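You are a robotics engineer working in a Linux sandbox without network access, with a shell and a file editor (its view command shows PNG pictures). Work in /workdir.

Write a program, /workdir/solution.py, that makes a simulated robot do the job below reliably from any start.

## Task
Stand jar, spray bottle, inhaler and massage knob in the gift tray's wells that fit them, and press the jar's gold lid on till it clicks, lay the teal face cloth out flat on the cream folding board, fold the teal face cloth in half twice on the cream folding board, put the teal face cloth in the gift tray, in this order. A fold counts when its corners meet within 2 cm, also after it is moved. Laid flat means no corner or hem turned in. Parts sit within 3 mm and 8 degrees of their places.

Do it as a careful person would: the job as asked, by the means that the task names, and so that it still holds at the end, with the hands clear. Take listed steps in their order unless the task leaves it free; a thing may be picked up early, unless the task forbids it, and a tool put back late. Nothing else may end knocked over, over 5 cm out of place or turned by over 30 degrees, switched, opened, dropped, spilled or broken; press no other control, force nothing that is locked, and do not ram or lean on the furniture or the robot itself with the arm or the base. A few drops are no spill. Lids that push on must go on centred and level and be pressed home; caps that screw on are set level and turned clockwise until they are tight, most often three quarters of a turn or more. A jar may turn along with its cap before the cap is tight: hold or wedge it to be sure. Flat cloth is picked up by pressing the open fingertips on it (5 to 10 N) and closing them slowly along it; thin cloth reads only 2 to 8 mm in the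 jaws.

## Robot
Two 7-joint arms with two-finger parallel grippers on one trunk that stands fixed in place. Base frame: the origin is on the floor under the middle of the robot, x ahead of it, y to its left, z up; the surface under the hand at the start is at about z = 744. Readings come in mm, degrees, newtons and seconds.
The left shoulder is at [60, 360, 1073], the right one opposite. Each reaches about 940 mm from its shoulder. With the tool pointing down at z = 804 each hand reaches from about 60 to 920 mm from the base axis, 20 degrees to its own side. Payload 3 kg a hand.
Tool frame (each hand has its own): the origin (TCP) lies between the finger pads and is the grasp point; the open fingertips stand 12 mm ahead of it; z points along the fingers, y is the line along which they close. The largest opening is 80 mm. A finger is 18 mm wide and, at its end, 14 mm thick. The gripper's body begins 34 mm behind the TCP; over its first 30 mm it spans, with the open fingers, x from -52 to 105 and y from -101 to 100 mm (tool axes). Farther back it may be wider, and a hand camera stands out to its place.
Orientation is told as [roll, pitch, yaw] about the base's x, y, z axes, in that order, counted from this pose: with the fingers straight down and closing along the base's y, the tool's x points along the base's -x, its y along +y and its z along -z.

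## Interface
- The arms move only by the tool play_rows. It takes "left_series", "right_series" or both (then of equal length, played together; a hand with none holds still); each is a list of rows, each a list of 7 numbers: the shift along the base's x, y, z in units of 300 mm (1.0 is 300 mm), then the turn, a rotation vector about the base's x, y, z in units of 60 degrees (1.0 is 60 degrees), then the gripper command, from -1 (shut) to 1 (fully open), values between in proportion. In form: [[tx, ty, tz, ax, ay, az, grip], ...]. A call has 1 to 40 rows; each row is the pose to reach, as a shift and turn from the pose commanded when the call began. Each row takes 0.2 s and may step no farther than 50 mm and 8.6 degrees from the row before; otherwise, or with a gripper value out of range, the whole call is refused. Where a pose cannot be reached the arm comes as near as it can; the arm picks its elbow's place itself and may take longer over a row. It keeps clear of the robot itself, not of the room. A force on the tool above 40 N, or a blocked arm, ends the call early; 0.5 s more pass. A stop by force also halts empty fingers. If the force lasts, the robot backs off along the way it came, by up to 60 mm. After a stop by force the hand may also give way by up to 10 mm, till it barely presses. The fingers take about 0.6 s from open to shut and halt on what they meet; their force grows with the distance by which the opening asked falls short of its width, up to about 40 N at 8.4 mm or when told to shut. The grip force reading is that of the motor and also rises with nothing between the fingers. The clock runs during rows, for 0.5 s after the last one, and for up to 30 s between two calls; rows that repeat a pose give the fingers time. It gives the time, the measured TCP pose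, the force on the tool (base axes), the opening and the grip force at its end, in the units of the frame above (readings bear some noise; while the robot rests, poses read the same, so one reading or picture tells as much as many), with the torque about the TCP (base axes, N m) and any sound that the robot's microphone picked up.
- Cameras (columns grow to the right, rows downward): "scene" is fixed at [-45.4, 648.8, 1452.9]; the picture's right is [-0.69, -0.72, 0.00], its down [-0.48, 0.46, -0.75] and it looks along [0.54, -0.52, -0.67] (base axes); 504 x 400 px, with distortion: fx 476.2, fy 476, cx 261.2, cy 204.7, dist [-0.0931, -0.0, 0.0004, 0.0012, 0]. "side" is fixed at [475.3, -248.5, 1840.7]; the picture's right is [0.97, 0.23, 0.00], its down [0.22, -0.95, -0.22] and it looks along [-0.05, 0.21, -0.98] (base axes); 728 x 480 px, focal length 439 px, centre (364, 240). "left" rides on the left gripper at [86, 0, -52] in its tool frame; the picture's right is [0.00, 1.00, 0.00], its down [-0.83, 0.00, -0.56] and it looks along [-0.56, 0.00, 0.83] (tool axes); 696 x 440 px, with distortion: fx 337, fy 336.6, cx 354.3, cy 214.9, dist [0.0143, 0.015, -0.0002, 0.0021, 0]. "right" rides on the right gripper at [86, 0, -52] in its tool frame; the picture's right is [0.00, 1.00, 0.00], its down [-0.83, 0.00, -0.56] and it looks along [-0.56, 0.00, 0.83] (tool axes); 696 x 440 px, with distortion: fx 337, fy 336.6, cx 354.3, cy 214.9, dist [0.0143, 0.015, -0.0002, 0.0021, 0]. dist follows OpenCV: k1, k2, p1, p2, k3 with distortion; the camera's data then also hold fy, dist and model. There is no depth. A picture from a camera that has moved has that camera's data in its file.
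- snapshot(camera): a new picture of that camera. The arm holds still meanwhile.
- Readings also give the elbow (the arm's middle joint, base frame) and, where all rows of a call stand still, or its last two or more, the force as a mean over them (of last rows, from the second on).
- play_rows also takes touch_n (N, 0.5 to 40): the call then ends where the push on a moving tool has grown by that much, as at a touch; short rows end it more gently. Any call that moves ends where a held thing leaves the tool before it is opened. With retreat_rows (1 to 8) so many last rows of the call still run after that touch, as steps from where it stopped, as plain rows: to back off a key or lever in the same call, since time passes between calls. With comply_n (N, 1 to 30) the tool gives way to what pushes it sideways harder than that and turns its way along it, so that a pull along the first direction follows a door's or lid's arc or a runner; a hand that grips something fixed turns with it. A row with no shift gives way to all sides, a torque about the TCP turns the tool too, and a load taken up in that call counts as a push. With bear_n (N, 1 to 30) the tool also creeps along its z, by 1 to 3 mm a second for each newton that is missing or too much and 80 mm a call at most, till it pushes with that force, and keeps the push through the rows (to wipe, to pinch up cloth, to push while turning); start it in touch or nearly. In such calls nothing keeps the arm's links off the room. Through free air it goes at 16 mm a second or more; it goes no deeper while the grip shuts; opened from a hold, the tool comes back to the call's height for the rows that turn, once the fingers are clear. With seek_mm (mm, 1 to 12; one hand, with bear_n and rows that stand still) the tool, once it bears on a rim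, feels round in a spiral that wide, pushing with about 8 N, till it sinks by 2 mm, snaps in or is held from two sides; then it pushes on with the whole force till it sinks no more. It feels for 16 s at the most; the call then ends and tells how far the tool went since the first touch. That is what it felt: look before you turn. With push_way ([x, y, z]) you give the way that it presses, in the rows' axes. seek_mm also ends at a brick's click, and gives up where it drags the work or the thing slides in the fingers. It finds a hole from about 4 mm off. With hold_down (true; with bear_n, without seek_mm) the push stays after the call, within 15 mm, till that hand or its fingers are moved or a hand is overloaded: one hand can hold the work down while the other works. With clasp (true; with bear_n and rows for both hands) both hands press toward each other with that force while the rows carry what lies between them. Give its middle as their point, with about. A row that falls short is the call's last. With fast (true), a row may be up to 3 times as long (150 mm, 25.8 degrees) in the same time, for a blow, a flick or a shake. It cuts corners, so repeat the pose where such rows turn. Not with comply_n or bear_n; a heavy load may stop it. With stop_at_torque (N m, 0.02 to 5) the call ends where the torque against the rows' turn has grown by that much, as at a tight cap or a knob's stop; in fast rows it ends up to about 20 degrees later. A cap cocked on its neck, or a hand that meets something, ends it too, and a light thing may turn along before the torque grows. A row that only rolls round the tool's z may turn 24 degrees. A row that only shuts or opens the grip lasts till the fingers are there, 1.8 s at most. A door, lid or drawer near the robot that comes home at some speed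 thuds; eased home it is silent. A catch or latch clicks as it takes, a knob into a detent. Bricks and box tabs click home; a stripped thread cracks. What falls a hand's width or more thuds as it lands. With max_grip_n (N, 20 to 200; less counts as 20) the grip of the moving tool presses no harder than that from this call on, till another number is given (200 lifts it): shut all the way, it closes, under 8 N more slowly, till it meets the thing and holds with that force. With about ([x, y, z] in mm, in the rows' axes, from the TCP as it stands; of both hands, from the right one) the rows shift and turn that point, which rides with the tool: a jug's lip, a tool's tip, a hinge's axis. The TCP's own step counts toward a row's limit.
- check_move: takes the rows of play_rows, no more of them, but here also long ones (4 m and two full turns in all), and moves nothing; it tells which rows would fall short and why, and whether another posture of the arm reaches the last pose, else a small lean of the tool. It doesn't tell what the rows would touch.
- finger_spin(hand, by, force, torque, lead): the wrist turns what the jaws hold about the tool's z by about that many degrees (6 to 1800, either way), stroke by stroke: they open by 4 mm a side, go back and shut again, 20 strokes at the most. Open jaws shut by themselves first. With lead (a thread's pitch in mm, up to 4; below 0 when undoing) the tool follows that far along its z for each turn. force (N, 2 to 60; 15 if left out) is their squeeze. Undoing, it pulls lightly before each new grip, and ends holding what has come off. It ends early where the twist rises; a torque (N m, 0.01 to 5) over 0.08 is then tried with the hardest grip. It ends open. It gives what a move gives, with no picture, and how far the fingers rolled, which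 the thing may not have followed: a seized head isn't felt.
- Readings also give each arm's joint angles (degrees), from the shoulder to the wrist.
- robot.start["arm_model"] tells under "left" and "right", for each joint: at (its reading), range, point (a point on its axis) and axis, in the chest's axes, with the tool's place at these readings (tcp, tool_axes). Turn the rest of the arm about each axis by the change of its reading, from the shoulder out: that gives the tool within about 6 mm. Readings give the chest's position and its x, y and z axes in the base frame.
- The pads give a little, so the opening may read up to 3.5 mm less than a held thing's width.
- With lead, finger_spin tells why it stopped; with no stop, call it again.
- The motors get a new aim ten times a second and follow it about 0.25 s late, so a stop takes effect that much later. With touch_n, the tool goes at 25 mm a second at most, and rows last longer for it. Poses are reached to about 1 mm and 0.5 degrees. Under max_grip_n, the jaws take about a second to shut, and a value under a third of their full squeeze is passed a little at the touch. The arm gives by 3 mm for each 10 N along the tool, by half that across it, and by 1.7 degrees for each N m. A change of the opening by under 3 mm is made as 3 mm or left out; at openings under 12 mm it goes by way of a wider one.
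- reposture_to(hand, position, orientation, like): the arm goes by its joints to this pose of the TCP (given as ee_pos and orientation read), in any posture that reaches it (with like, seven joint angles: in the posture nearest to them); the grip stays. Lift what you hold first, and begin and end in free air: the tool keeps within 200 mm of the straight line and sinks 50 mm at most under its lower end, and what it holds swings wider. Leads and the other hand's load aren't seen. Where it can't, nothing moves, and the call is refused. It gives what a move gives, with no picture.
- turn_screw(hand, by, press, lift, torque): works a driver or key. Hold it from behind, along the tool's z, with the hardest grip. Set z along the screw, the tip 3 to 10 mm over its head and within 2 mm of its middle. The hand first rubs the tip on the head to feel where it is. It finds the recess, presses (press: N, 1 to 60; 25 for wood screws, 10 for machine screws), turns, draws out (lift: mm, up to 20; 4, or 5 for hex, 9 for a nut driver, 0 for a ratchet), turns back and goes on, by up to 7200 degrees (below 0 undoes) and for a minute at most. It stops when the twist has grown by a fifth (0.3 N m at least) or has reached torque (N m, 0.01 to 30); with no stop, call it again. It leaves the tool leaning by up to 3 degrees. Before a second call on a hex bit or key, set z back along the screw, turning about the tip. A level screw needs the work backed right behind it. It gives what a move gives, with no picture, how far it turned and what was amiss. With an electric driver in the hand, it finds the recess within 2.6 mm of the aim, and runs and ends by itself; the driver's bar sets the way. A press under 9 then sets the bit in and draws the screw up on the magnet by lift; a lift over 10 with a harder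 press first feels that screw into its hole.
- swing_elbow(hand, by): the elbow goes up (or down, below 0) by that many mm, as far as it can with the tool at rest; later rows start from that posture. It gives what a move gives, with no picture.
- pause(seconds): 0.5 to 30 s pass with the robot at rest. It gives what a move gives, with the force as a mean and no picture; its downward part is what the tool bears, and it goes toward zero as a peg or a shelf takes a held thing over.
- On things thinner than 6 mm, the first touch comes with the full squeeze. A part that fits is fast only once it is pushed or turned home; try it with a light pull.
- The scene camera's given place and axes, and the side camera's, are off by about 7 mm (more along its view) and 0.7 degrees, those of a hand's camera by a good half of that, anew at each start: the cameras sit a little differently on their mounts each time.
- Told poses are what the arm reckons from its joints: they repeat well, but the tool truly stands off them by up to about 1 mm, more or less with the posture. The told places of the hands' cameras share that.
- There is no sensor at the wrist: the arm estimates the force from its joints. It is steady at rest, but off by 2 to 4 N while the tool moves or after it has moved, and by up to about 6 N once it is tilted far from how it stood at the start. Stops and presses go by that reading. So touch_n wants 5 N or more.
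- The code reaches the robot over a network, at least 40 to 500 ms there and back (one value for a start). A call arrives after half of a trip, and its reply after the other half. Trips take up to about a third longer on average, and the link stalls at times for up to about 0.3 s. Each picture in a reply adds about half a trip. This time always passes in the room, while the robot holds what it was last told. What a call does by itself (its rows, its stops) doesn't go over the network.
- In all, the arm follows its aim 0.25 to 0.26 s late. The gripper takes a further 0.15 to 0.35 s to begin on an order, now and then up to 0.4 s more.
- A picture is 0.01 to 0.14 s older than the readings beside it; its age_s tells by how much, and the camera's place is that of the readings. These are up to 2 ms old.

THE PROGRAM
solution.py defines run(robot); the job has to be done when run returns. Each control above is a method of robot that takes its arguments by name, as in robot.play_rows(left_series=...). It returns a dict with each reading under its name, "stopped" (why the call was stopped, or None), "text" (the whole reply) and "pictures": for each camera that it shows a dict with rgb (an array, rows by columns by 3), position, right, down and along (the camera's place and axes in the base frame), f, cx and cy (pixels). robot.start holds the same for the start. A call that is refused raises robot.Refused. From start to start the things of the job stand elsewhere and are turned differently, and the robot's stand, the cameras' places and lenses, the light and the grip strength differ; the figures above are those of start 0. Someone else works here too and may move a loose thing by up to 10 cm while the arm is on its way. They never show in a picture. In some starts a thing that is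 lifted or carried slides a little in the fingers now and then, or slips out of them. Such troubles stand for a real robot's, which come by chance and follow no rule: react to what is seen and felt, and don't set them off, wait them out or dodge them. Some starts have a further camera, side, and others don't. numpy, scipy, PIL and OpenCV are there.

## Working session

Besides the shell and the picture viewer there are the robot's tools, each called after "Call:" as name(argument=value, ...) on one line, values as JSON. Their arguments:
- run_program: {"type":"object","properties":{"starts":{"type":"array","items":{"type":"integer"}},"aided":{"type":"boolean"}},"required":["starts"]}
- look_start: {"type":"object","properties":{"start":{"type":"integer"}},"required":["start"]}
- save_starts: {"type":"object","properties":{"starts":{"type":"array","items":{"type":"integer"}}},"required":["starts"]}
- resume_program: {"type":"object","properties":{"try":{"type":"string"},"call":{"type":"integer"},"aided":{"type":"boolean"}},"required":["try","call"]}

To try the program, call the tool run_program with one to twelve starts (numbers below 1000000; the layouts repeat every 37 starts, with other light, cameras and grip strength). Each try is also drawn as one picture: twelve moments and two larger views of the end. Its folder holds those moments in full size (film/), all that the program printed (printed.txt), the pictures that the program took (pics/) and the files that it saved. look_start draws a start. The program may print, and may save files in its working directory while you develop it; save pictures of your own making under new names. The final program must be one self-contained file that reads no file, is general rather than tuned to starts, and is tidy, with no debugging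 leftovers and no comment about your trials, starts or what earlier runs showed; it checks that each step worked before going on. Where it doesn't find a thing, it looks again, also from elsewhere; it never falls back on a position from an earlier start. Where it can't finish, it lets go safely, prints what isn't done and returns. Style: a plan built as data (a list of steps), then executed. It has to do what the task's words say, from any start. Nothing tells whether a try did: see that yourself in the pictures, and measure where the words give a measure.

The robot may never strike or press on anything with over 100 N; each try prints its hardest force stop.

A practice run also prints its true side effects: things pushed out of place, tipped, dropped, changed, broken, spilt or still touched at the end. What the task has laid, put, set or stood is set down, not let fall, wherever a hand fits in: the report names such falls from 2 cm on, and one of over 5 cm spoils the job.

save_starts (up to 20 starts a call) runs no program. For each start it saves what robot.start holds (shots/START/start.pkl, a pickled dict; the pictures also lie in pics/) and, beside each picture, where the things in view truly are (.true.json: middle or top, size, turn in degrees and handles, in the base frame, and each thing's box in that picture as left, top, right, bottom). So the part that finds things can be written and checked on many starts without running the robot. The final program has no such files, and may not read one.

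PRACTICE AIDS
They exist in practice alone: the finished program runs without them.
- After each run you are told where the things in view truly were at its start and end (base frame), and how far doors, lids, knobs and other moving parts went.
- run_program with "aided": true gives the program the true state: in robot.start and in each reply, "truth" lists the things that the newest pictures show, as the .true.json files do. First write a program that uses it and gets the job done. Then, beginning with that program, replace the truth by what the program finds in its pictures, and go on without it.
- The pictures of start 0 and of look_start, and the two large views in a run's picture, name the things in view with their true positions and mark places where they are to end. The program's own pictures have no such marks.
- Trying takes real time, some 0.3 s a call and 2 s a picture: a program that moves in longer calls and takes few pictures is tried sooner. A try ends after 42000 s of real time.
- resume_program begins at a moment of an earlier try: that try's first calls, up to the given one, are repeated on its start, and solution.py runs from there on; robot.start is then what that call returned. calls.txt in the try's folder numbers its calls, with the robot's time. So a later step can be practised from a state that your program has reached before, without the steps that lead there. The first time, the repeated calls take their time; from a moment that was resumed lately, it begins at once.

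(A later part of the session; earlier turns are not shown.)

Call:
run_program(starts=[161,162,163,164,165,166,167,168,169,170,171,172])

```text
start 161: the program ran to its end; ended at 501 s after 213 calls; force stops 0; side effects: none; picture: runs/055_start161/film.png
truly, at the start (base frame, mm): brown gift tray middle [472.0, -170.0, 755.0], turned -95.0 degrees; green balm jar middle [687.0, 492.0, 759.0], turned 131.0 degrees; sealed spray bottle middle [617.0, 592.0, 779.0], turned -99.0 degrees; white inhaler stick middle [606.0, 460.0, 773.0], turned 42.0 degrees; wooden massage knob middle [493.0, 643.0, 769.0], turned 71.0 degrees; gold lid middle [480.0, 383.0, 748.0], turned 116.0 degrees; teal face cloth middle [390.0, 528.0, 763.0], its own corners [[492.0, 546.0, 752.0], [400.0, 472.0, 743.0], [418.0, 429.0, 746.0], [443.0, 617.0, 744.0]], 24% lying open; cream folding board top [522.0, 175.0, 744.0], turned -90.0 degrees; gift tray top [440.0, -167.0, 744.0], turned -95.0 degrees; open bottle of rub middle [235.0, 786.0, 771.0], turned 51.0 degrees; open bottle of rub middle [175.0, 786.0, 771.0], turned 4.0 degrees; small blue tray middle [175.0, 815.0, 747.0], turned -90.0 degrees; open bottle of rub middle [115.0, 786.0, 771.0], turned -43.0 degrees
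truly, at the end (base frame, mm): brown gift tray middle [473.0, -170.0, 755.0], turned -95.0 degrees; green balm jar middle [577.0, -108.0, 763.0], turned 130.0 degrees; sealed spray bottle middle [572.0, -162.0, 783.0], turned 177.0 degrees; white inhaler stick middle [568.0, -206.0, 777.0], turned -39.0 degrees; wooden massage knob middle [564.0, -250.0, 773.0], turned 1.0 degrees; gold lid middle [577.0, -108.0, 782.0], turned -64.0 degrees; teal face cloth middle [445.0, -141.0, 756.0], its own corners [[524.0, -78.0, 752.0], [518.0, -76.0, 757.0], [525.0, -86.0, 774.0], [519.0, -77.0, 747.0]], 25% lying open; cream folding board top [522.0, 175.0, 744.0], turned -90.0 degrees; gift tray top [440.0, -168.0, 744.0], turned -95.0 degrees; purple roll-on box middle [379.0, -453.0, 781.0], turned 0.0 degrees; yellow balm box middle [375.0, -521.0, 781.0], turned 0.0 degrees; blue spray box middle [375.0, -385.0, 781.0], turned 0.0 degrees; red inhaler box middle [379.0, -589.0, 781.0], turned 0.0 degrees; open bottle of rub middle [235.0, 786.0, 771.0], turned 51.0 degrees; carton leaflet middle [644.0, -535.0, 873.0], turned -90.0 degrees; open bottle of rub middle [175.0, 786.0, 771.0], turned 4.0 degrees
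truly, parts that move: small brown order carton left bottom flap turns from 90 (shut) to 0 (open) degrees: 0 at the start, 0 to 0 on the way, 0 at the end; small brown order carton left wall turns from 90 (shut) to 0 (open) degrees: 2 at the start, 2 to 2 on the way, 2 at the end

start 162: the program ran to its end; ended at 567 s after 225 calls; force stops 0; side effects: none; picture: runs/055_start162/film.png
truly, at the start (base frame, mm): brown gift tray middle [560.0, 12.0, 755.0], turned -86.0 degrees; green balm jar middle [735.0, 735.0, 759.0], turned 141.0 degrees; sealed spray bottle middle [529.0, 586.0, 779.0], turned 28.0 degrees; white inhaler stick middle [666.0, 697.0, 773.0], turned 85.0 degrees; wooden massage knob middle [660.0, 638.0, 769.0], turned 77.0 degrees; gold lid middle [592.0, 575.0, 748.0], turned 178.0 degrees; teal face cloth middle [428.0, 712.0, 764.0], its own corners [[528.0, 731.0, 743.0], [439.0, 657.0, 743.0], [366.0, 677.0, 796.0], [456.0, 837.0, 742.0]], 24% lying open; cream folding board top [572.0, 325.0, 744.0], turned -90.0 degrees; gift tray top [528.0, 10.0, 744.0], turned -86.0 degrees; open bottle of rub middle [165.0, 936.0, 771.0], turned -43.0 degrees; open bottle of rub middle [225.0, 936.0, 771.0], turned 4.0 degrees; open bottle of rub middle [285.0, 936.0, 771.0], turned 51.0 degrees; small blue tray middle [225.0, 965.0, 747.0], turned -90.0 degrees; open bottle of rub middle [165.0, 994.0, 771.0], turned 98.0 degrees; open bottle of rub middle [225.0, 994.0, 771.0], turned 145.0 degrees; open bottle of rub middle [285.0, 994.0, 771.0], turned -168.0 degrees
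truly, at the end (base frame, mm): brown gift tray middle [562.0, 11.0, 755.0], turned -87.0 degrees; green balm jar middle [656.0, 86.0, 763.0], turned 131.0 degrees; sealed spray bottle middle [659.0, 34.0, 783.0], turned -52.0 degrees; white inhaler stick middle [661.0, -12.0, 777.0], turned -16.0 degrees; wooden massage knob middle [664.0, -54.0, 773.0], turned 17.0 degrees; gold lid middle [656.0, 86.0, 782.0], turned 109.0 degrees; teal face cloth middle [526.0, 37.0, 756.0], its own corners [[597.0, 108.0, 750.0], [593.0, 110.0, 753.0], [591.0, 110.0, 759.0], [593.0, 106.0, 768.0]], 26% lying open; cream folding board top [572.0, 325.0, 744.0], turned -90.0 degrees; gift tray top [529.0, 9.0, 744.0], turned -87.0 degrees; red inhaler box middle [429.0, -439.0, 781.0], turned 0.0 degrees; yellow balm box middle [425.0, -371.0, 781.0], turned 0.0 degrees; small brown order carton left bottom flap middle [373.0, -590.0, 748.0], turned to 0.0 degrees (shut 90.0, open 0.0); purple roll-on box middle [429.0, -303.0, 781.0], turned 0.0 degrees; small brown order carton front bottom flap middle [369.0, -615.0, 742.0], turned to 0.0 degrees (shut 90.0, open 0.0); small brown order carton left wall middle [460.0, -590.0, 748.0], turned to 2.0 degrees (shut 90.0, open 0.0); small brown order carton middle [460.0, -615.0, 742.0], turned -90.0 degrees
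truly, parts that move: small brown order carton left bottom flap turns from 90 (shut) to 0 (open) degrees: 0 at the start, 0 to 0 on the way, 0 at the end; small brown order carton front bottom flap turns from 90 (shut) to 0 (open) degrees: 0 at the start, 0 to 0 on the way, 0 at the end; small brown order carton left wall turns from 90 (shut) to 0 (open) degrees: 2 at the start, 2 to 2 on the way, 2 at the end

start 163: the program ran to its end; ended at 204 s after 72 calls; force stops 0; side effects: none; picture: runs/055_start163/film.png
truly, at the start (base frame, mm): brown gift tray middle [622.0, -225.0, 755.0], turned 80.0 degrees; green balm jar middle [671.0, 527.0, 759.0], turned 26.0 degrees; sealed spray bottle middle [759.0, 534.0, 779.0], turned 23.0 degrees; white inhaler stick middle [601.0, 448.0, 773.0], turned -37.0 degrees; wooden massage knob middle [772.0, 382.0, 769.0], turned 133.0 degrees; gold lid middle [681.0, 423.0, 748.0], turned 88.0 degrees; teal face cloth middle [450.0, 458.0, 760.0], its own corners [[556.0, 475.0, 748.0], [478.0, 393.0, 743.0], [422.0, 336.0, 746.0], [491.0, 527.0, 771.0]], 31% lying open; cream folding board top [572.0, 125.0, 744.0], turned -90.0 degrees; gift tray top [654.0, -230.0, 744.0], turned 80.0 degrees
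truly, at the end (base frame, mm): brown gift tray middle [621.0, -225.0, 755.0], turned 80.0 degrees; green balm jar middle [512.0, -277.0, 763.0], turned -42.0 degrees; sealed spray bottle middle [763.0, 414.0, 755.0], turned -23.0 degrees; white inhaler stick middle [601.0, 448.0, 773.0], turned -37.0 degrees; wooden massage knob middle [772.0, 382.0, 769.0], turned 133.0 degrees; gold lid middle [681.0, 423.0, 748.0], turned 88.0 degrees; teal face cloth middle [450.0, 458.0, 760.0], its own corners [[556.0, 475.0, 748.0], [478.0, 393.0, 743.0], [422.0, 336.0, 746.0], [491.0, 527.0, 771.0]], 31% lying open; cream folding board top [572.0, 125.0, 744.0], turned -90.0 degrees; gift tray top [653.0, -231.0, 744.0], turned 80.0 degrees; purple roll-on box middle [429.0, -503.0, 781.0], turned 0.0 degrees; blue spray box middle [425.0, -435.0, 781.0], turned 0.0 degrees; yellow balm box middle [425.0, -571.0, 781.0], turned 0.0 degrees; red inhaler box middle [429.0, -639.0, 781.0], turned 0.0 degrees; open bottle of rub middle [285.0, 736.0, 771.0], turned 51.0 degrees; open bottle of rub middle [225.0, 736.0, 771.0], turned 4.0 degrees; open bottle of rub middle [285.0, 794.0, 771.0], turned -168.0 degrees
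Could not stand the spray bottle in its well: no hand finds room to move the spray bottle
Could not stand the spray bottle in its well: no hand finds room to move the spray bottle
Could not stand the spray bottle in its well: no hand finds room to move the spray bottle
Could not stand the spray bottle in its well: no hand finds room to move the spray bottle
Could not stand the spray bottle in its well: no hand finds room to move the spray bottle
Could not stand the spray bottle in its well: no hand finds room to move the spray bottle
Could not stand the spray bottle in its well: no hand finds room to move the spray bottle
Could not stand the spray bottle in its well: no hand finds room to move the spray bottle
Could not stand the spray bottle in its well: no hand finds room to move the spray bottle
Could not stand the spray bottle in its well: no hand finds room to move the spray bottle
Could not stand the spray bottle in its well: no hand finds room to move the spray bottle
Could not stand the spray bottle in its well: no hand finds room to move the spray bottle
Could not stand the spray bottle in its well: no hand finds room to move the spray bottle
Could not stand the spray bottle in its well: no hand finds room to move the spray bottle
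Could not stand the spray bottle in its well: no hand finds room to move the spray bottle
Not done: stand the spray bottle in its well; stand the inhaler in its well; stand the massage knob in its well; set the gold lid on the jar; press the lid till it clicks; check the things in the tray; lay the face cloth out flat on the board; fold the face cloth in half; fold it in half again; put it in the gift tray; even out its edges against the tray's wall; check the things in the tray once more

start 164: the program ran to its end; ended at 601 s after 233 calls; force stops 1, the hardest at 40 N; side effects: none; picture: runs/055_start164/film.png
truly, at the start (base frame, mm): brown gift tray middle [573.0, 6.0, 755.0], turned -93.0 degrees; green balm jar middle [636.0, 685.0, 759.0], turned 16.0 degrees; sealed spray bottle middle [638.0, 775.0, 779.0], turned -116.0 degrees; white inhaler stick middle [587.0, 623.0, 773.0], turned -24.0 degrees; wooden massage knob middle [483.0, 560.0, 769.0], turned 67.0 degrees; gold lid middle [655.0, 594.0, 748.0], turned 138.0 degrees; teal face cloth middle [374.0, 666.0, 764.0], its own corners [[455.0, 710.0, 743.0], [388.0, 606.0, 743.0], [336.0, 548.0, 754.0], [437.0, 765.0, 743.0]], 24% lying open; cream folding board top [522.0, 325.0, 744.0], turned -90.0 degrees; gift tray top [541.0, 8.0, 744.0], turned -93.0 degrees; blue spray box middle [375.0, -235.0, 781.0], turned 0.0 degrees
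truly, at the end (base frame, mm): brown gift tray middle [572.0, 5.0, 755.0], turned -93.0 degrees; green balm jar middle [674.0, 69.0, 763.0], turned -24.0 degrees; sealed spray bottle middle [670.0, 16.0, 783.0], turned -116.0 degrees; white inhaler stick middle [668.0, -29.0, 777.0], turned 17.0 degrees; wooden massage knob middle [665.0, -72.0, 773.0], turned -3.0 degrees; gold lid middle [674.0, 69.0, 782.0], turned 79.0 degrees; teal face cloth middle [542.0, 36.0, 756.0], its own corners [[622.0, 94.0, 769.0], [618.0, 100.0, 761.0], [623.0, 99.0, 752.0], [616.0, 100.0, 747.0]], 25% lying open; cream folding board top [522.0, 325.0, 744.0], turned -90.0 degrees; gift tray top [540.0, 7.0, 744.0], turned -93.0 degrees; red inhaler box middle [379.0, -439.0, 781.0], turned 0.0 degrees; yellow balm box middle [375.0, -371.0, 781.0], turned 0.0 degrees; purple roll-on box middle [379.0, -303.0, 781.0], turned 0.0 degrees; small brown order carton left bottom flap middle [323.0, -590.0, 748.0], turned to 0.0 degrees (shut 90.0, open 0.0); small brown order carton left wall middle [410.0, -590.0, 748.0], turned to 2.0 degrees (shut 90.0, open 0.0); small brown order carton front bottom flap middle [319.0, -615.0, 742.0], turned to 0.0 degrees (shut 90.0, open 0.0); small brown order carton middle [410.0, -615.0, 742.0], turned -90.0 degrees
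truly, parts that move: small brown order carton left top flap turns from 90 (shut) to 0 (open) degrees: 0 at the start, 0 to 0 on the way, 0 at the end; small brown order carton left bottom flap turns from 90 (shut) to 0 (open) degrees: 0 at the start, 0 to 0 on the way, 0 at the end; small brown order carton left wall turns from 90 (shut) to 0 (open) degrees: 2 at the start, 2 to 2 on the way, 2 at the end; small brown order carton front bottom flap turns from 90 (shut) to 0 (open) degrees: 0 at the start, 0 to 0 on the way, 0 at the end

start 165: the program ran to its end; ended at 579 s after 244 calls; force stops 0; side effects: none; picture: runs/055_start165/film.png
truly, at the start (base frame, mm): brown gift tray middle [669.0, -57.0, 755.0], turned -98.0 degrees; green balm jar middle [698.0, 664.0, 759.0], turned -86.0 degrees; sealed spray bottle middle [470.0, 490.0, 779.0], turned -151.0 degrees; white inhaler stick middle [749.0, 617.0, 773.0], turned 67.0 degrees; wooden massage knob middle [717.0, 734.0, 769.0], turned -78.0 degrees; gold lid middle [802.0, 700.0, 748.0], turned -11.0 degrees; teal face cloth middle [519.0, 653.0, 762.0], its own corners [[615.0, 704.0, 743.0], [548.0, 578.0, 743.0], [503.0, 628.0, 796.0], [538.0, 750.0, 751.0]], 24% lying open; cream folding board top [622.0, 275.0, 744.0], turned -90.0 degrees; gift tray top [636.0, -52.0, 744.0], turned -98.0 degrees; blue spray box middle [475.0, -285.0, 781.0], turned 0.0 degrees
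truly, at the end (base frame, mm): brown gift tray middle [669.0, -57.0, 755.0], turned -99.0 degrees; green balm jar middle [775.0, -3.0, 763.0], turned -136.0 degrees; sealed spray bottle middle [768.0, -56.0, 783.0], turned 161.0 degrees; white inhaler stick middle [761.0, -100.0, 777.0], turned 7.0 degrees; wooden massage knob middle [754.0, -143.0, 773.0], turned -158.0 degrees; gold lid middle [775.0, -3.0, 782.0], turned -59.0 degrees; teal face cloth middle [640.0, -25.0, 756.0], its own corners [[721.0, 27.0, 766.0], [724.0, 30.0, 747.0], [727.0, 31.0, 754.0], [720.0, 34.0, 759.0]], 25% lying open; cream folding board top [622.0, 275.0, 744.0], turned -90.0 degrees; gift tray top [637.0, -52.0, 744.0], turned -99.0 degrees; red inhaler box middle [479.0, -489.0, 781.0], turned 0.0 degrees; yellow balm box middle [475.0, -421.0, 781.0], turned 0.0 degrees; purple roll-on box middle [479.0, -353.0, 781.0], turned 0.0 degrees; small brown order carton left bottom flap middle [423.0, -640.0, 748.0], turned to 0.0 degrees (shut 90.0, open 0.0); blue spray box middle [475.0, -285.0, 781.0], turned 0.0 degrees; small brown order carton front bottom flap middle [419.0, -665.0, 742.0], turned to 0.0 degrees (shut 90.0, open 0.0); small brown order carton left wall middle [510.0, -640.0, 748.0], turned to 2.0 degrees (shut 90.0, open 0.0)
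truly, parts that move: small brown order carton left bottom flap turns from 90 (shut) to 0 (open) degrees: 0 at the start, 0 to 0 on the way, 0 at the end; small brown order carton left wall turns from 90 (shut) to 0 (open) degrees: 2 at the start, 2 to 2 on the way, 2 at the end; small brown order carton front bottom flap turns from 90 (shut) to 0 (open) degrees: 0 at the start, 0 to 0 on the way, 0 at the end

start 166: the program ran to its end; ended at 1084 s after 368 calls; force stops 1, the hardest at 40 N; side effects: none; picture: runs/055_start166/film.png
truly, at the start (base frame, mm): brown gift tray middle [509.0, -141.0, 755.0], turned -87.0 degrees; green balm jar middle [707.0, 461.0, 759.0], turned -83.0 degrees; sealed spray bottle middle [726.0, 524.0, 779.0], turned 124.0 degrees; white inhaler stick middle [641.0, 500.0, 773.0], turned -93.0 degrees; wooden massage knob middle [720.0, 650.0, 769.0], turned -66.0 degrees; gold lid middle [571.0, 419.0, 748.0], turned -8.0 degrees; teal face cloth middle [438.0, 485.0, 764.0], its own corners [[535.0, 501.0, 743.0], [443.0, 423.0, 743.0], [468.0, 386.0, 743.0], [490.0, 599.0, 743.0]], 25% lying open; cream folding board top [572.0, 175.0, 744.0], turned -90.0 degrees; gift tray top [476.0, -142.0, 744.0], turned -87.0 degrees; open bottle of rub middle [285.0, 844.0, 771.0], turned -168.0 degrees
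truly, at the end (base frame, mm): brown gift tray middle [509.0, -141.0, 755.0], turned -87.0 degrees; green balm jar middle [603.0, -67.0, 763.0], turned -85.0 degrees; sealed spray bottle middle [606.0, -120.0, 783.0], turned 64.0 degrees; white inhaler stick middle [608.0, -164.0, 777.0], turned -163.0 degrees; wooden massage knob middle [611.0, -209.0, 773.0], turned -147.0 degrees; gold lid middle [603.0, -67.0, 782.0], turned -147.0 degrees; teal face cloth middle [472.0, -113.0, 758.0], its own corners [[540.0, -43.0, 759.0], [542.0, -43.0, 754.0], [538.0, -48.0, 775.0], [533.0, -43.0, 762.0]], 24% lying open; cream folding board top [572.0, 175.0, 744.0], turned -90.0 degrees; gift tray top [477.0, -143.0, 744.0], turned -87.0 degrees; purple roll-on box middle [429.0, -453.0, 781.0], turned 0.0 degrees; yellow balm box middle [425.0, -521.0, 781.0], turned 0.0 degrees; blue spray box middle [425.0, -385.0, 781.0], turned 0.0 degrees; red inhaler box middle [429.0, -589.0, 781.0], turned 0.0 degrees; small brown order carton left bottom flap middle [373.0, -740.0, 748.0], turned to 0.0 degrees (shut 90.0, open 0.0); open bottle of rub middle [285.0, 844.0, 771.0], turned -168.0 degrees
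truly, parts that move: small brown order carton left bottom flap turns from 90 (shut) to 0 (open) degrees: 0 at the start, 0 to 0 on the way, 0 at the end

start 167: the program ran to its end; ended at 592 s after 258 calls; force stops 0; side effects: none; picture: runs/055_start167/film.png
truly, at the start (base frame, mm): brown gift tray middle [472.0, -193.0, 755.0], turned -87.0 degrees; green balm jar middle [494.0, 338.0, 759.0], turned 173.0 degrees; sealed spray bottle middle [561.0, 453.0, 779.0], turned 136.0 degrees; white inhaler stick middle [476.0, 582.0, 773.0], turned -89.0 degrees; wooden massage knob middle [698.0, 371.0, 769.0], turned -21.0 degrees; gold lid middle [573.0, 530.0, 748.0], turned 176.0 degrees; teal face cloth middle [400.0, 482.0, 766.0], its own corners [[477.0, 531.0, 746.0], [414.0, 418.0, 744.0], [329.0, 427.0, 769.0], [430.0, 611.0, 743.0]], 22% lying open; cream folding board top [522.0, 125.0, 744.0], turned -90.0 degrees; gift tray top [440.0, -195.0, 744.0], turned -87.0 degrees
truly, at the end (base frame, mm): brown gift tray middle [473.0, -195.0, 755.0], turned -87.0 degrees; green balm jar middle [567.0, -119.0, 763.0], turned 84.0 degrees; sealed spray bottle middle [569.0, -173.0, 783.0], turned -162.0 degrees; white inhaler stick middle [573.0, -218.0, 777.0], turned -155.0 degrees; wooden massage knob middle [575.0, -261.0, 773.0], turned -82.0 degrees; gold lid middle [567.0, -119.0, 782.0], turned 106.0 degrees; teal face cloth middle [437.0, -228.0, 758.0], its own corners [[509.0, -290.0, 776.0], [508.0, -290.0, 767.0], [516.0, -290.0, 747.0], [516.0, -282.0, 777.0]], 24% lying open; cream folding board top [522.0, 125.0, 744.0], turned -90.0 degrees; gift tray top [441.0, -196.0, 744.0], turned -87.0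 degrees; purple roll-on box middle [379.0, -503.0, 781.0], turned 0.0 degrees; blue spray box middle [375.0, -435.0, 781.0], turned 0.0 degrees; yellow balm box middle [375.0, -571.0, 781.0], turned 0.0 degrees; red inhaler box middle [379.0, -639.0, 781.0], turned 0.0 degrees; open bottle of rub middle [235.0, 736.0, 771.0], turned 51.0 degrees; open bottle of rub middle [175.0, 736.0, 771.0], turned 4.0 degrees; open bottle of rub middle [235.0, 794.0, 771.0], turned -168.0 degrees

start 168: the program ran to its end; ended at 661 s after 284 calls; force stops 1, the hardest at 40 N; side effects: none; picture: runs/055_start168/film.png
truly, at the start (base frame, mm): brown gift tray middle [564.0, -310.0, 755.0], turned -93.0 degrees; green balm jar middle [614.0, 470.0, 759.0], turned 28.0 degrees; sealed spray bottle middle [583.0, 272.0, 779.0], turned -94.0 degrees; white inhaler stick middle [715.0, 317.0, 773.0], turned 95.0 degrees; wooden massage knob middle [751.0, 408.0, 769.0], turned -111.0 degrees; gold lid middle [645.0, 282.0, 748.0], turned 31.0 degrees; teal face cloth middle [480.0, 390.0, 759.0], its own corners [[589.0, 419.0, 754.0], [518.0, 335.0, 743.0], [452.0, 248.0, 747.0], [415.0, 522.0, 743.0]], 36% lying open; cream folding board top [622.0, 25.0, 744.0], turned -90.0 degrees; gift tray top [531.0, -309.0, 744.0], turned -93.0 degrees
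truly, at the end (base frame, mm): brown gift tray middle [564.0, -310.0, 755.0], turned -93.0 degrees; green balm jar middle [665.0, -246.0, 763.0], turned -83.0 degrees; sealed spray bottle middle [662.0, -299.0, 783.0], turned -85.0 degrees; white inhaler stick middle [660.0, -344.0, 777.0], turned 75.0 degrees; wooden massage knob middle [657.0, -387.0, 773.0], turned -79.0 degrees; gold lid middle [665.0, -246.0, 782.0], turned -10.0 degrees; teal face cloth middle [530.0, -276.0, 759.0], its own corners [[608.0, -215.0, 747.0], [607.0, -224.0, 776.0], [604.0, -215.0, 766.0], [605.0, -216.0, 760.0]], 23% lying open; cream folding board top [622.0, 25.0, 744.0], turned -90.0 degrees; gift tray top [531.0, -309.0, 744.0], turned -93.0 degrees; open bottle of rub middle [335.0, 636.0, 771.0], turned 51.0 degrees; open bottle of rub middle [275.0, 636.0, 771.0], turned 4.0 degrees; blue spray box middle [475.0, -535.0, 781.0], turned 0.0 degrees; open bottle of rub middle [215.0, 636.0, 771.0], turned -43.0 degrees; purple roll-on box middle [479.0, -603.0, 781.0], turned 0.0 degrees; small blue tray middle [275.0, 665.0, 747.0], turned -90.0 degrees; yellow balm box middle [475.0, -671.0, 781.0], turned 0.0 degrees

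start 169: the program ran to its end; ended at 972 s after 387 calls; force stops 1, the hardest at 40 N; side effects: none; picture: runs/055_start169/film.png
truly, at the start (base frame, mm): brown gift tray middle [566.0, -107.0, 755.0], turned -98.0 degrees; green balm jar middle [558.0, 520.0, 759.0], turned 70.0 degrees; sealed spray bottle middle [683.0, 507.0, 779.0], turned 165.0 degrees; white inhaler stick middle [541.0, 456.0, 773.0], turned -137.0 degrees; wooden massage knob middle [692.0, 438.0, 769.0], turned 110.0 degrees; gold lid middle [639.0, 656.0, 748.0], turned -175.0 degrees; teal face cloth middle [427.0, 588.0, 763.0], its own corners [[535.0, 597.0, 743.0], [437.0, 525.0, 743.0], [397.0, 480.0, 756.0], [488.0, 672.0, 743.0]], 27% lying open; cream folding board top [522.0, 225.0, 744.0], turned -90.0 degrees; gift tray top [534.0, -102.0, 744.0], turned -98.0 degrees; open bottle of rub middle [235.0, 836.0, 771.0], turned 51.0 degrees
truly, at the end (base frame, mm): brown gift tray middle [567.0, -107.0, 755.0], turned -98.0 degrees; green balm jar middle [674.0, -51.0, 763.0], turned 31.0 degrees; sealed spray bottle middle [665.0, -104.0, 783.0], turned -174.0 degrees; white inhaler stick middle [659.0, -149.0, 777.0], turned -108.0 degrees; wooden massage knob middle [653.0, -191.0, 773.0], turned 50.0 degrees; gold lid middle [674.0, -51.0, 782.0], turned -175.0 degrees; teal face cloth middle [540.0, -76.0, 756.0], its own corners [[619.0, -16.0, 752.0], [619.0, -16.0, 758.0], [623.0, -25.0, 772.0], [619.0, -17.0, 747.0]], 25% lying open; cream folding board top [522.0, 225.0, 744.0], turned -90.0 degrees; gift tray top [535.0, -102.0, 744.0], turned -98.0 degrees; yellow balm box middle [375.0, -471.0, 781.0], turned 0.0 degrees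; red inhaler box middle [379.0, -539.0, 781.0], turned 0.0 degrees; purple roll-on box middle [379.0, -403.0, 781.0], turned 0.0 degrees; blue spray box middle [375.0, -335.0, 781.0], turned 0.0 degrees; small brown order carton left bottom flap middle [323.0, -690.0, 748.0], turned to 0.0 degrees (shut 90.0, open 0.0); carton leaflet middle [644.0, -485.0, 873.0], turned -90.0 degrees; small brown order carton left wall middle [410.0, -690.0, 748.0], turned to 2.0 degrees (shut 90.0, open 0.0)
truly, parts that move: small brown order carton left bottom flap turns from 90 (shut) to 0 (open) degrees: 0 at the start, 0 to 0 on the way, 0 at the end; small brown order carton left wall turns from 90 (shut) to 0 (open) degrees: 2 at the start, 2 to 2 on the way, 2 at the end

start 170: the program ran to its end; ended at 1220 s after 463 calls; force stops 0; side effects: none; picture: runs/055_start170/film.png
truly, at the start (base frame, mm): brown gift tray middle [712.0, -238.0, 755.0], turned -87.0 degrees; green balm jar middle [859.0, 283.0, 759.0], turned 44.0 degrees; sealed spray bottle middle [784.0, 277.0, 779.0], turned -133.0 degrees; white inhaler stick middle [781.0, 424.0, 773.0], turned 170.0 degrees; wooden massage knob middle [839.0, 494.0, 769.0], turned -148.0 degrees; gold lid middle [817.0, 359.0, 748.0], turned -159.0 degrees; teal face cloth middle [543.0, 451.0, 762.0], its own corners [[644.0, 469.0, 743.0], [559.0, 390.0, 743.0], [548.0, 336.0, 753.0], [572.0, 593.0, 750.0]], 26% lying open; cream folding board top [672.0, 75.0, 744.0], turned -90.0 degrees; gift tray top [680.0, -240.0, 744.0], turned -87.0 degrees; open bottle of rub middle [385.0, 686.0, 771.0], turned 51.0 degrees; open bottle of rub middle [325.0, 686.0, 771.0], turned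 4.0 degrees
truly, at the end (base frame, mm): brown gift tray middle [713.0, -237.0, 755.0], turned -87.0 degrees; green balm jar middle [807.0, -163.0, 763.0], turned -5.0 degrees; sealed spray bottle middle [810.0, -215.0, 783.0], turned 137.0 degrees; white inhaler stick middle [812.0, -260.0, 777.0], turned 84.0 degrees; wooden massage knob middle [813.0, -304.0, 773.0], turned 115.0 degrees; gold lid middle [807.0, -163.0, 782.0], turned 87.0 degrees; teal face cloth middle [672.0, -212.0, 756.0], its own corners [[741.0, -139.0, 748.0], [735.0, -138.0, 761.0], [742.0, -144.0, 768.0], [727.0, -138.0, 747.0]], 25% lying open; cream folding board top [672.0, 75.0, 744.0], turned -90.0 degrees; gift tray top [680.0, -238.0, 744.0], turned -87.0 degrees; open bottle of rub middle [325.0, 686.0, 771.0], turned 4.0 degrees; open bottle of rub middle [385.0, 686.0, 771.0], turned 51.0 degrees; open bottle of rub middle [265.0, 686.0, 771.0], turned -43.0 degrees; blue spray box middle [525.0, -485.0, 781.0], turned 0.0 degrees; open bottle of rub middle [325.0, 744.0, 771.0], turned 145.0 degrees; purple roll-on box middle [529.0, -553.0, 781.0], turned 0.0 degrees; open bottle of rub middle [385.0, 744.0, 771.0], turned -168.0 degrees

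start 171: the program ran to its end; ended at 1232 s after 482 calls; force stops 1, the hardest at 40 N; side effects: none; picture: runs/055_start171/film.png
truly, at the start (base frame, mm): brown gift tray middle [567.0, -191.0, 755.0], turned -86.0 degrees; green balm jar middle [595.0, 465.0, 759.0], turned -39.0 degrees; sealed spray bottle middle [687.0, 536.0, 779.0], turned 38.0 degrees; white inhaler stick middle [472.0, 392.0, 773.0], turned -174.0 degrees; wooden massage knob middle [604.0, 567.0, 769.0], turned -126.0 degrees; gold lid middle [565.0, 373.0, 748.0], turned 41.0 degrees; teal face cloth middle [389.0, 466.0, 766.0], its own corners [[475.0, 499.0, 743.0], [393.0, 408.0, 743.0], [362.0, 364.0, 753.0], [436.0, 559.0, 743.0]], 24% lying open; cream folding board top [522.0, 125.0, 744.0], turned -90.0 degrees; gift tray top [534.0, -193.0, 744.0], turned -86.0 degrees
truly, at the end (base frame, mm): brown gift tray middle [566.0, -191.0, 755.0], turned -86.0 degrees; green balm jar middle [659.0, -114.0, 763.0], turned -59.0 degrees; sealed spray bottle middle [663.0, -167.0, 783.0], turned -154.0 degrees; white inhaler stick middle [666.0, -211.0, 777.0], turned -127.0 degrees; wooden massage knob middle [669.0, -255.0, 773.0], turned 75.0 degrees; gold lid middle [659.0, -114.0, 782.0], turned 1.0 degrees; teal face cloth middle [527.0, -165.0, 757.0], its own corners [[593.0, -91.0, 759.0], [595.0, -91.0, 753.0], [594.0, -91.0, 747.0], [595.0, -95.0, 766.0]], 25% lying open; cream folding board top [522.0, 125.0, 744.0], turned -90.0 degrees; gift tray top [534.0, -193.0, 744.0], turned -86.0 degrees; purple roll-on box middle [379.0, -503.0, 781.0], turned 0.0 degrees; blue spray box middle [375.0, -435.0, 781.0], turned 0.0 degrees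; yellow balm box middle [375.0, -571.0, 781.0], turned 0.0 degrees; red inhaler box middle [379.0, -639.0, 781.0], turned 0.0 degrees; open bottle of rub middle [235.0, 736.0, 771.0], turned 51.0 degrees; open bottle of rub middle [175.0, 736.0, 771.0], turned 4.0 degrees; carton leaflet middle [644.0, -585.0, 873.0], turned -90.0 degrees

start 172: the program ran to its end; ended at 1449 s after 527 calls; force stops 0; side effects: none; picture: runs/055_start172/film.png
truly, at the start (base frame, mm): brown gift tray middle [613.0, -89.0, 755.0], turned -89.0 degrees; green balm jar middle [727.0, 522.0, 759.0], turned -98.0 degrees; sealed spray bottle middle [643.0, 671.0, 779.0], turned 166.0 degrees; white inhaler stick middle [726.0, 671.0, 773.0], turned 91.0 degrees; wooden massage knob middle [600.0, 484.0, 769.0], turned -92.0 degrees; gold lid middle [728.0, 438.0, 748.0], turned -180.0 degrees; teal face cloth middle [494.0, 583.0, 762.0], its own corners [[596.0, 607.0, 743.0], [507.0, 533.0, 743.0], [512.0, 466.0, 743.0], [534.0, 690.0, 743.0]], 28% lying open; cream folding board top [622.0, 225.0, 744.0], turned -90.0 degrees; gift tray top [581.0, -90.0, 744.0], turned -89.0 degrees; open bottle of rub middle [215.0, 836.0, 771.0], turned -43.0 degrees; open bottle of rub middle [275.0, 836.0, 771.0], turned 4.0 degrees; open bottle of rub middle [215.0, 894.0, 771.0], turned 98.0 degrees; open bottle of rub middle [275.0, 894.0, 771.0], turned 145.0 degrees; open bottle of rub middle [335.0, 836.0, 771.0], turned 51.0 degrees; small blue tray middle [275.0, 865.0, 747.0], turned -90.0 degrees; open bottle of rub middle [335.0, 894.0, 771.0], turned -168.0 degrees
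truly, at the end (base frame, mm): brown gift tray middle [612.0, -91.0, 755.0], turned -90.0 degrees; green balm jar middle [709.0, -20.0, 763.0], turned -118.0 degrees; sealed spray bottle middle [709.0, -74.0, 783.0], turned 76.0 degrees; white inhaler stick middle [709.0, -118.0, 777.0], turned -10.0 degrees; wooden massage knob middle [710.0, -162.0, 773.0], turned -170.0 degrees; gold lid middle [709.0, -20.0, 782.0], turned 20.0 degrees; teal face cloth middle [580.0, -61.0, 758.0], its own corners [[655.0, 7.0, 747.0], [652.0, 2.0, 765.0], [655.0, 5.0, 760.0], [650.0, 6.0, 752.0]], 23% lying open; cream folding board top [622.0, 225.0, 744.0], turned -90.0 degrees; gift tray top [579.0, -91.0, 744.0], turned -90.0 degrees; yellow balm box middle [475.0, -471.0, 781.0], turned 0.0 degrees; red inhaler box middle [479.0, -539.0, 781.0], turned 0.0 degrees; purple roll-on box middle [479.0, -403.0, 781.0], turned 0.0 degrees; blue spray box middle [475.0, -335.0, 781.0], turned 0.0 degrees; small brown order carton left bottom flap middle [423.0, -690.0, 748.0], turned to 0.0 degrees (shut 90.0, open 0.0); open bottle of rub middle [335.0, 836.0, 771.0], turned 51.0 degrees; small brown order carton front bottom flap middle [419.0, -715.0, 742.0], turned to 0.0 degrees (shut 90.0, open 0.0)
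truly, parts that move: small brown order carton left bottom flap turns from 90 (shut) to 0 (open) degrees: 0 at the start, 0 to 0 on the way, 0 at the end; small brown order carton front bottom flap turns from 90 (shut) to 0 (open) degrees: 0 at the start, 0 to 0 on the way, 0 at the end; small brown order carton left wall turns from 90 (shut) to 0 (open) degrees: 2 at the start, 2 to 2 on the way, 2 at the end
```

```bash
cd /workdir; cat runs/055_start163/calls.txt | sed -n 1,80p | awk '{printf "%s | ", $0} END {print ""}'; ls runs/055_start163/pics | grep png | tr '\n' ' '; ls runs/055_start163 runs/055_start163/film
```

```text
1 1.7 s play_rows | 2 1.8 s snapshot | 3 2.0 s snapshot | 4 4.7 s play_rows | 5 7.2 s play_rows | 6 7.2 s snapshot | 7 10.3 s play_rows | 8 10.4 s snapshot | 9 15.7 s play_rows | 10 19.5 s play_rows | 11 19.6 s snapshot | 12 22.6 s play_rows | 13 22.7 s snapshot | 14 32.2 s play_rows | 15 32.3 s snapshot | 16 37.4 s play_rows | 17 37.4 s snapshot | 18 39.1 s play_rows | 19 40.2 s play_rows | 20 41.9 s play_rows | 21 42.0 s snapshot | 22 46.9 s play_rows | 23 48.1 s play_rows | 24 49.1 s play_rows | 25 50.2 s play_rows | 26 52.5 s play_rows | 27 52.6 s snapshot | 28 59.4 s play_rows | 29 59.5 s snapshot | 30 67.7 s play_rows | 31 72.5 s play_rows | 32 72.6 s snapshot | 33 74.3 s play_rows | 34 75.5 s play_rows | 35 77.2 s play_rows | 36 77.3 s snapshot | 37 81.1 s play_rows | 38 81.2 s snapshot | 39 82.8 s play_rows | 40 84.6 s play_rows | 41 85.8 s play_rows | 42 86.8 s play_rows | 43 86.9 s snapshot | 44 89.0 s play_rows | 45 91.5 s play_rows | 46 91.6 s snapshot | 47 95.9 s play_rows | 48 99.4 s play_rows | 49 99.5 s snapshot | 50 101.2 s play_rows | 51 103.5 s play_rows | 52 104.7 s play_rows | 53 104.8 s snapshot | 54 107.2 s play_rows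 | 55 108.6 s play_rows | 56 109.8 s play_rows | 57 110.8 s play_rows | 58 112.8 s play_rows | 59 112.8 s snapshot | 60 121.2 s play_rows | 61 121.3 s snapshot | 62 153.3 s play_rows | 63 154.4 s play_rows | 64 157.0 s play_rows | 65 158.9 s play_rows | 66 160.3 s play_rows | 67 161.6 s play_rows | 68 163.4 s play_rows | 69 163.5 s snapshot | 70 170.9 s play_rows | 71 171.0 s snapshot | 72 204.0 s play_rows | 
000_left.png 000_right.png 000_scene.png 000_side.png 002_left.png 003_right.png 007_right.png 009_right.png 013_left.png 016_left.png 019_left.png 022_left.png 026_left.png 034_left.png 037_left.png 041_right.png 046_right.png 049_right.png 055_right.png 058_right.png 062_left.png 067_left.png 074_left.png 077_left.png 087_left.png 090_left.png runs/055_start163:
calls.txt
film
film.png
pics
printed.txt
solution.py

runs/055_start163/film:
00_0s.png
01_16s.png
02_32s.png
03_47s.png
04_59s.png
05_74s.png
06_81s.png
07_96s.png
08_107s.png
09_153s.png
10_171s.png
11_204s.png
```

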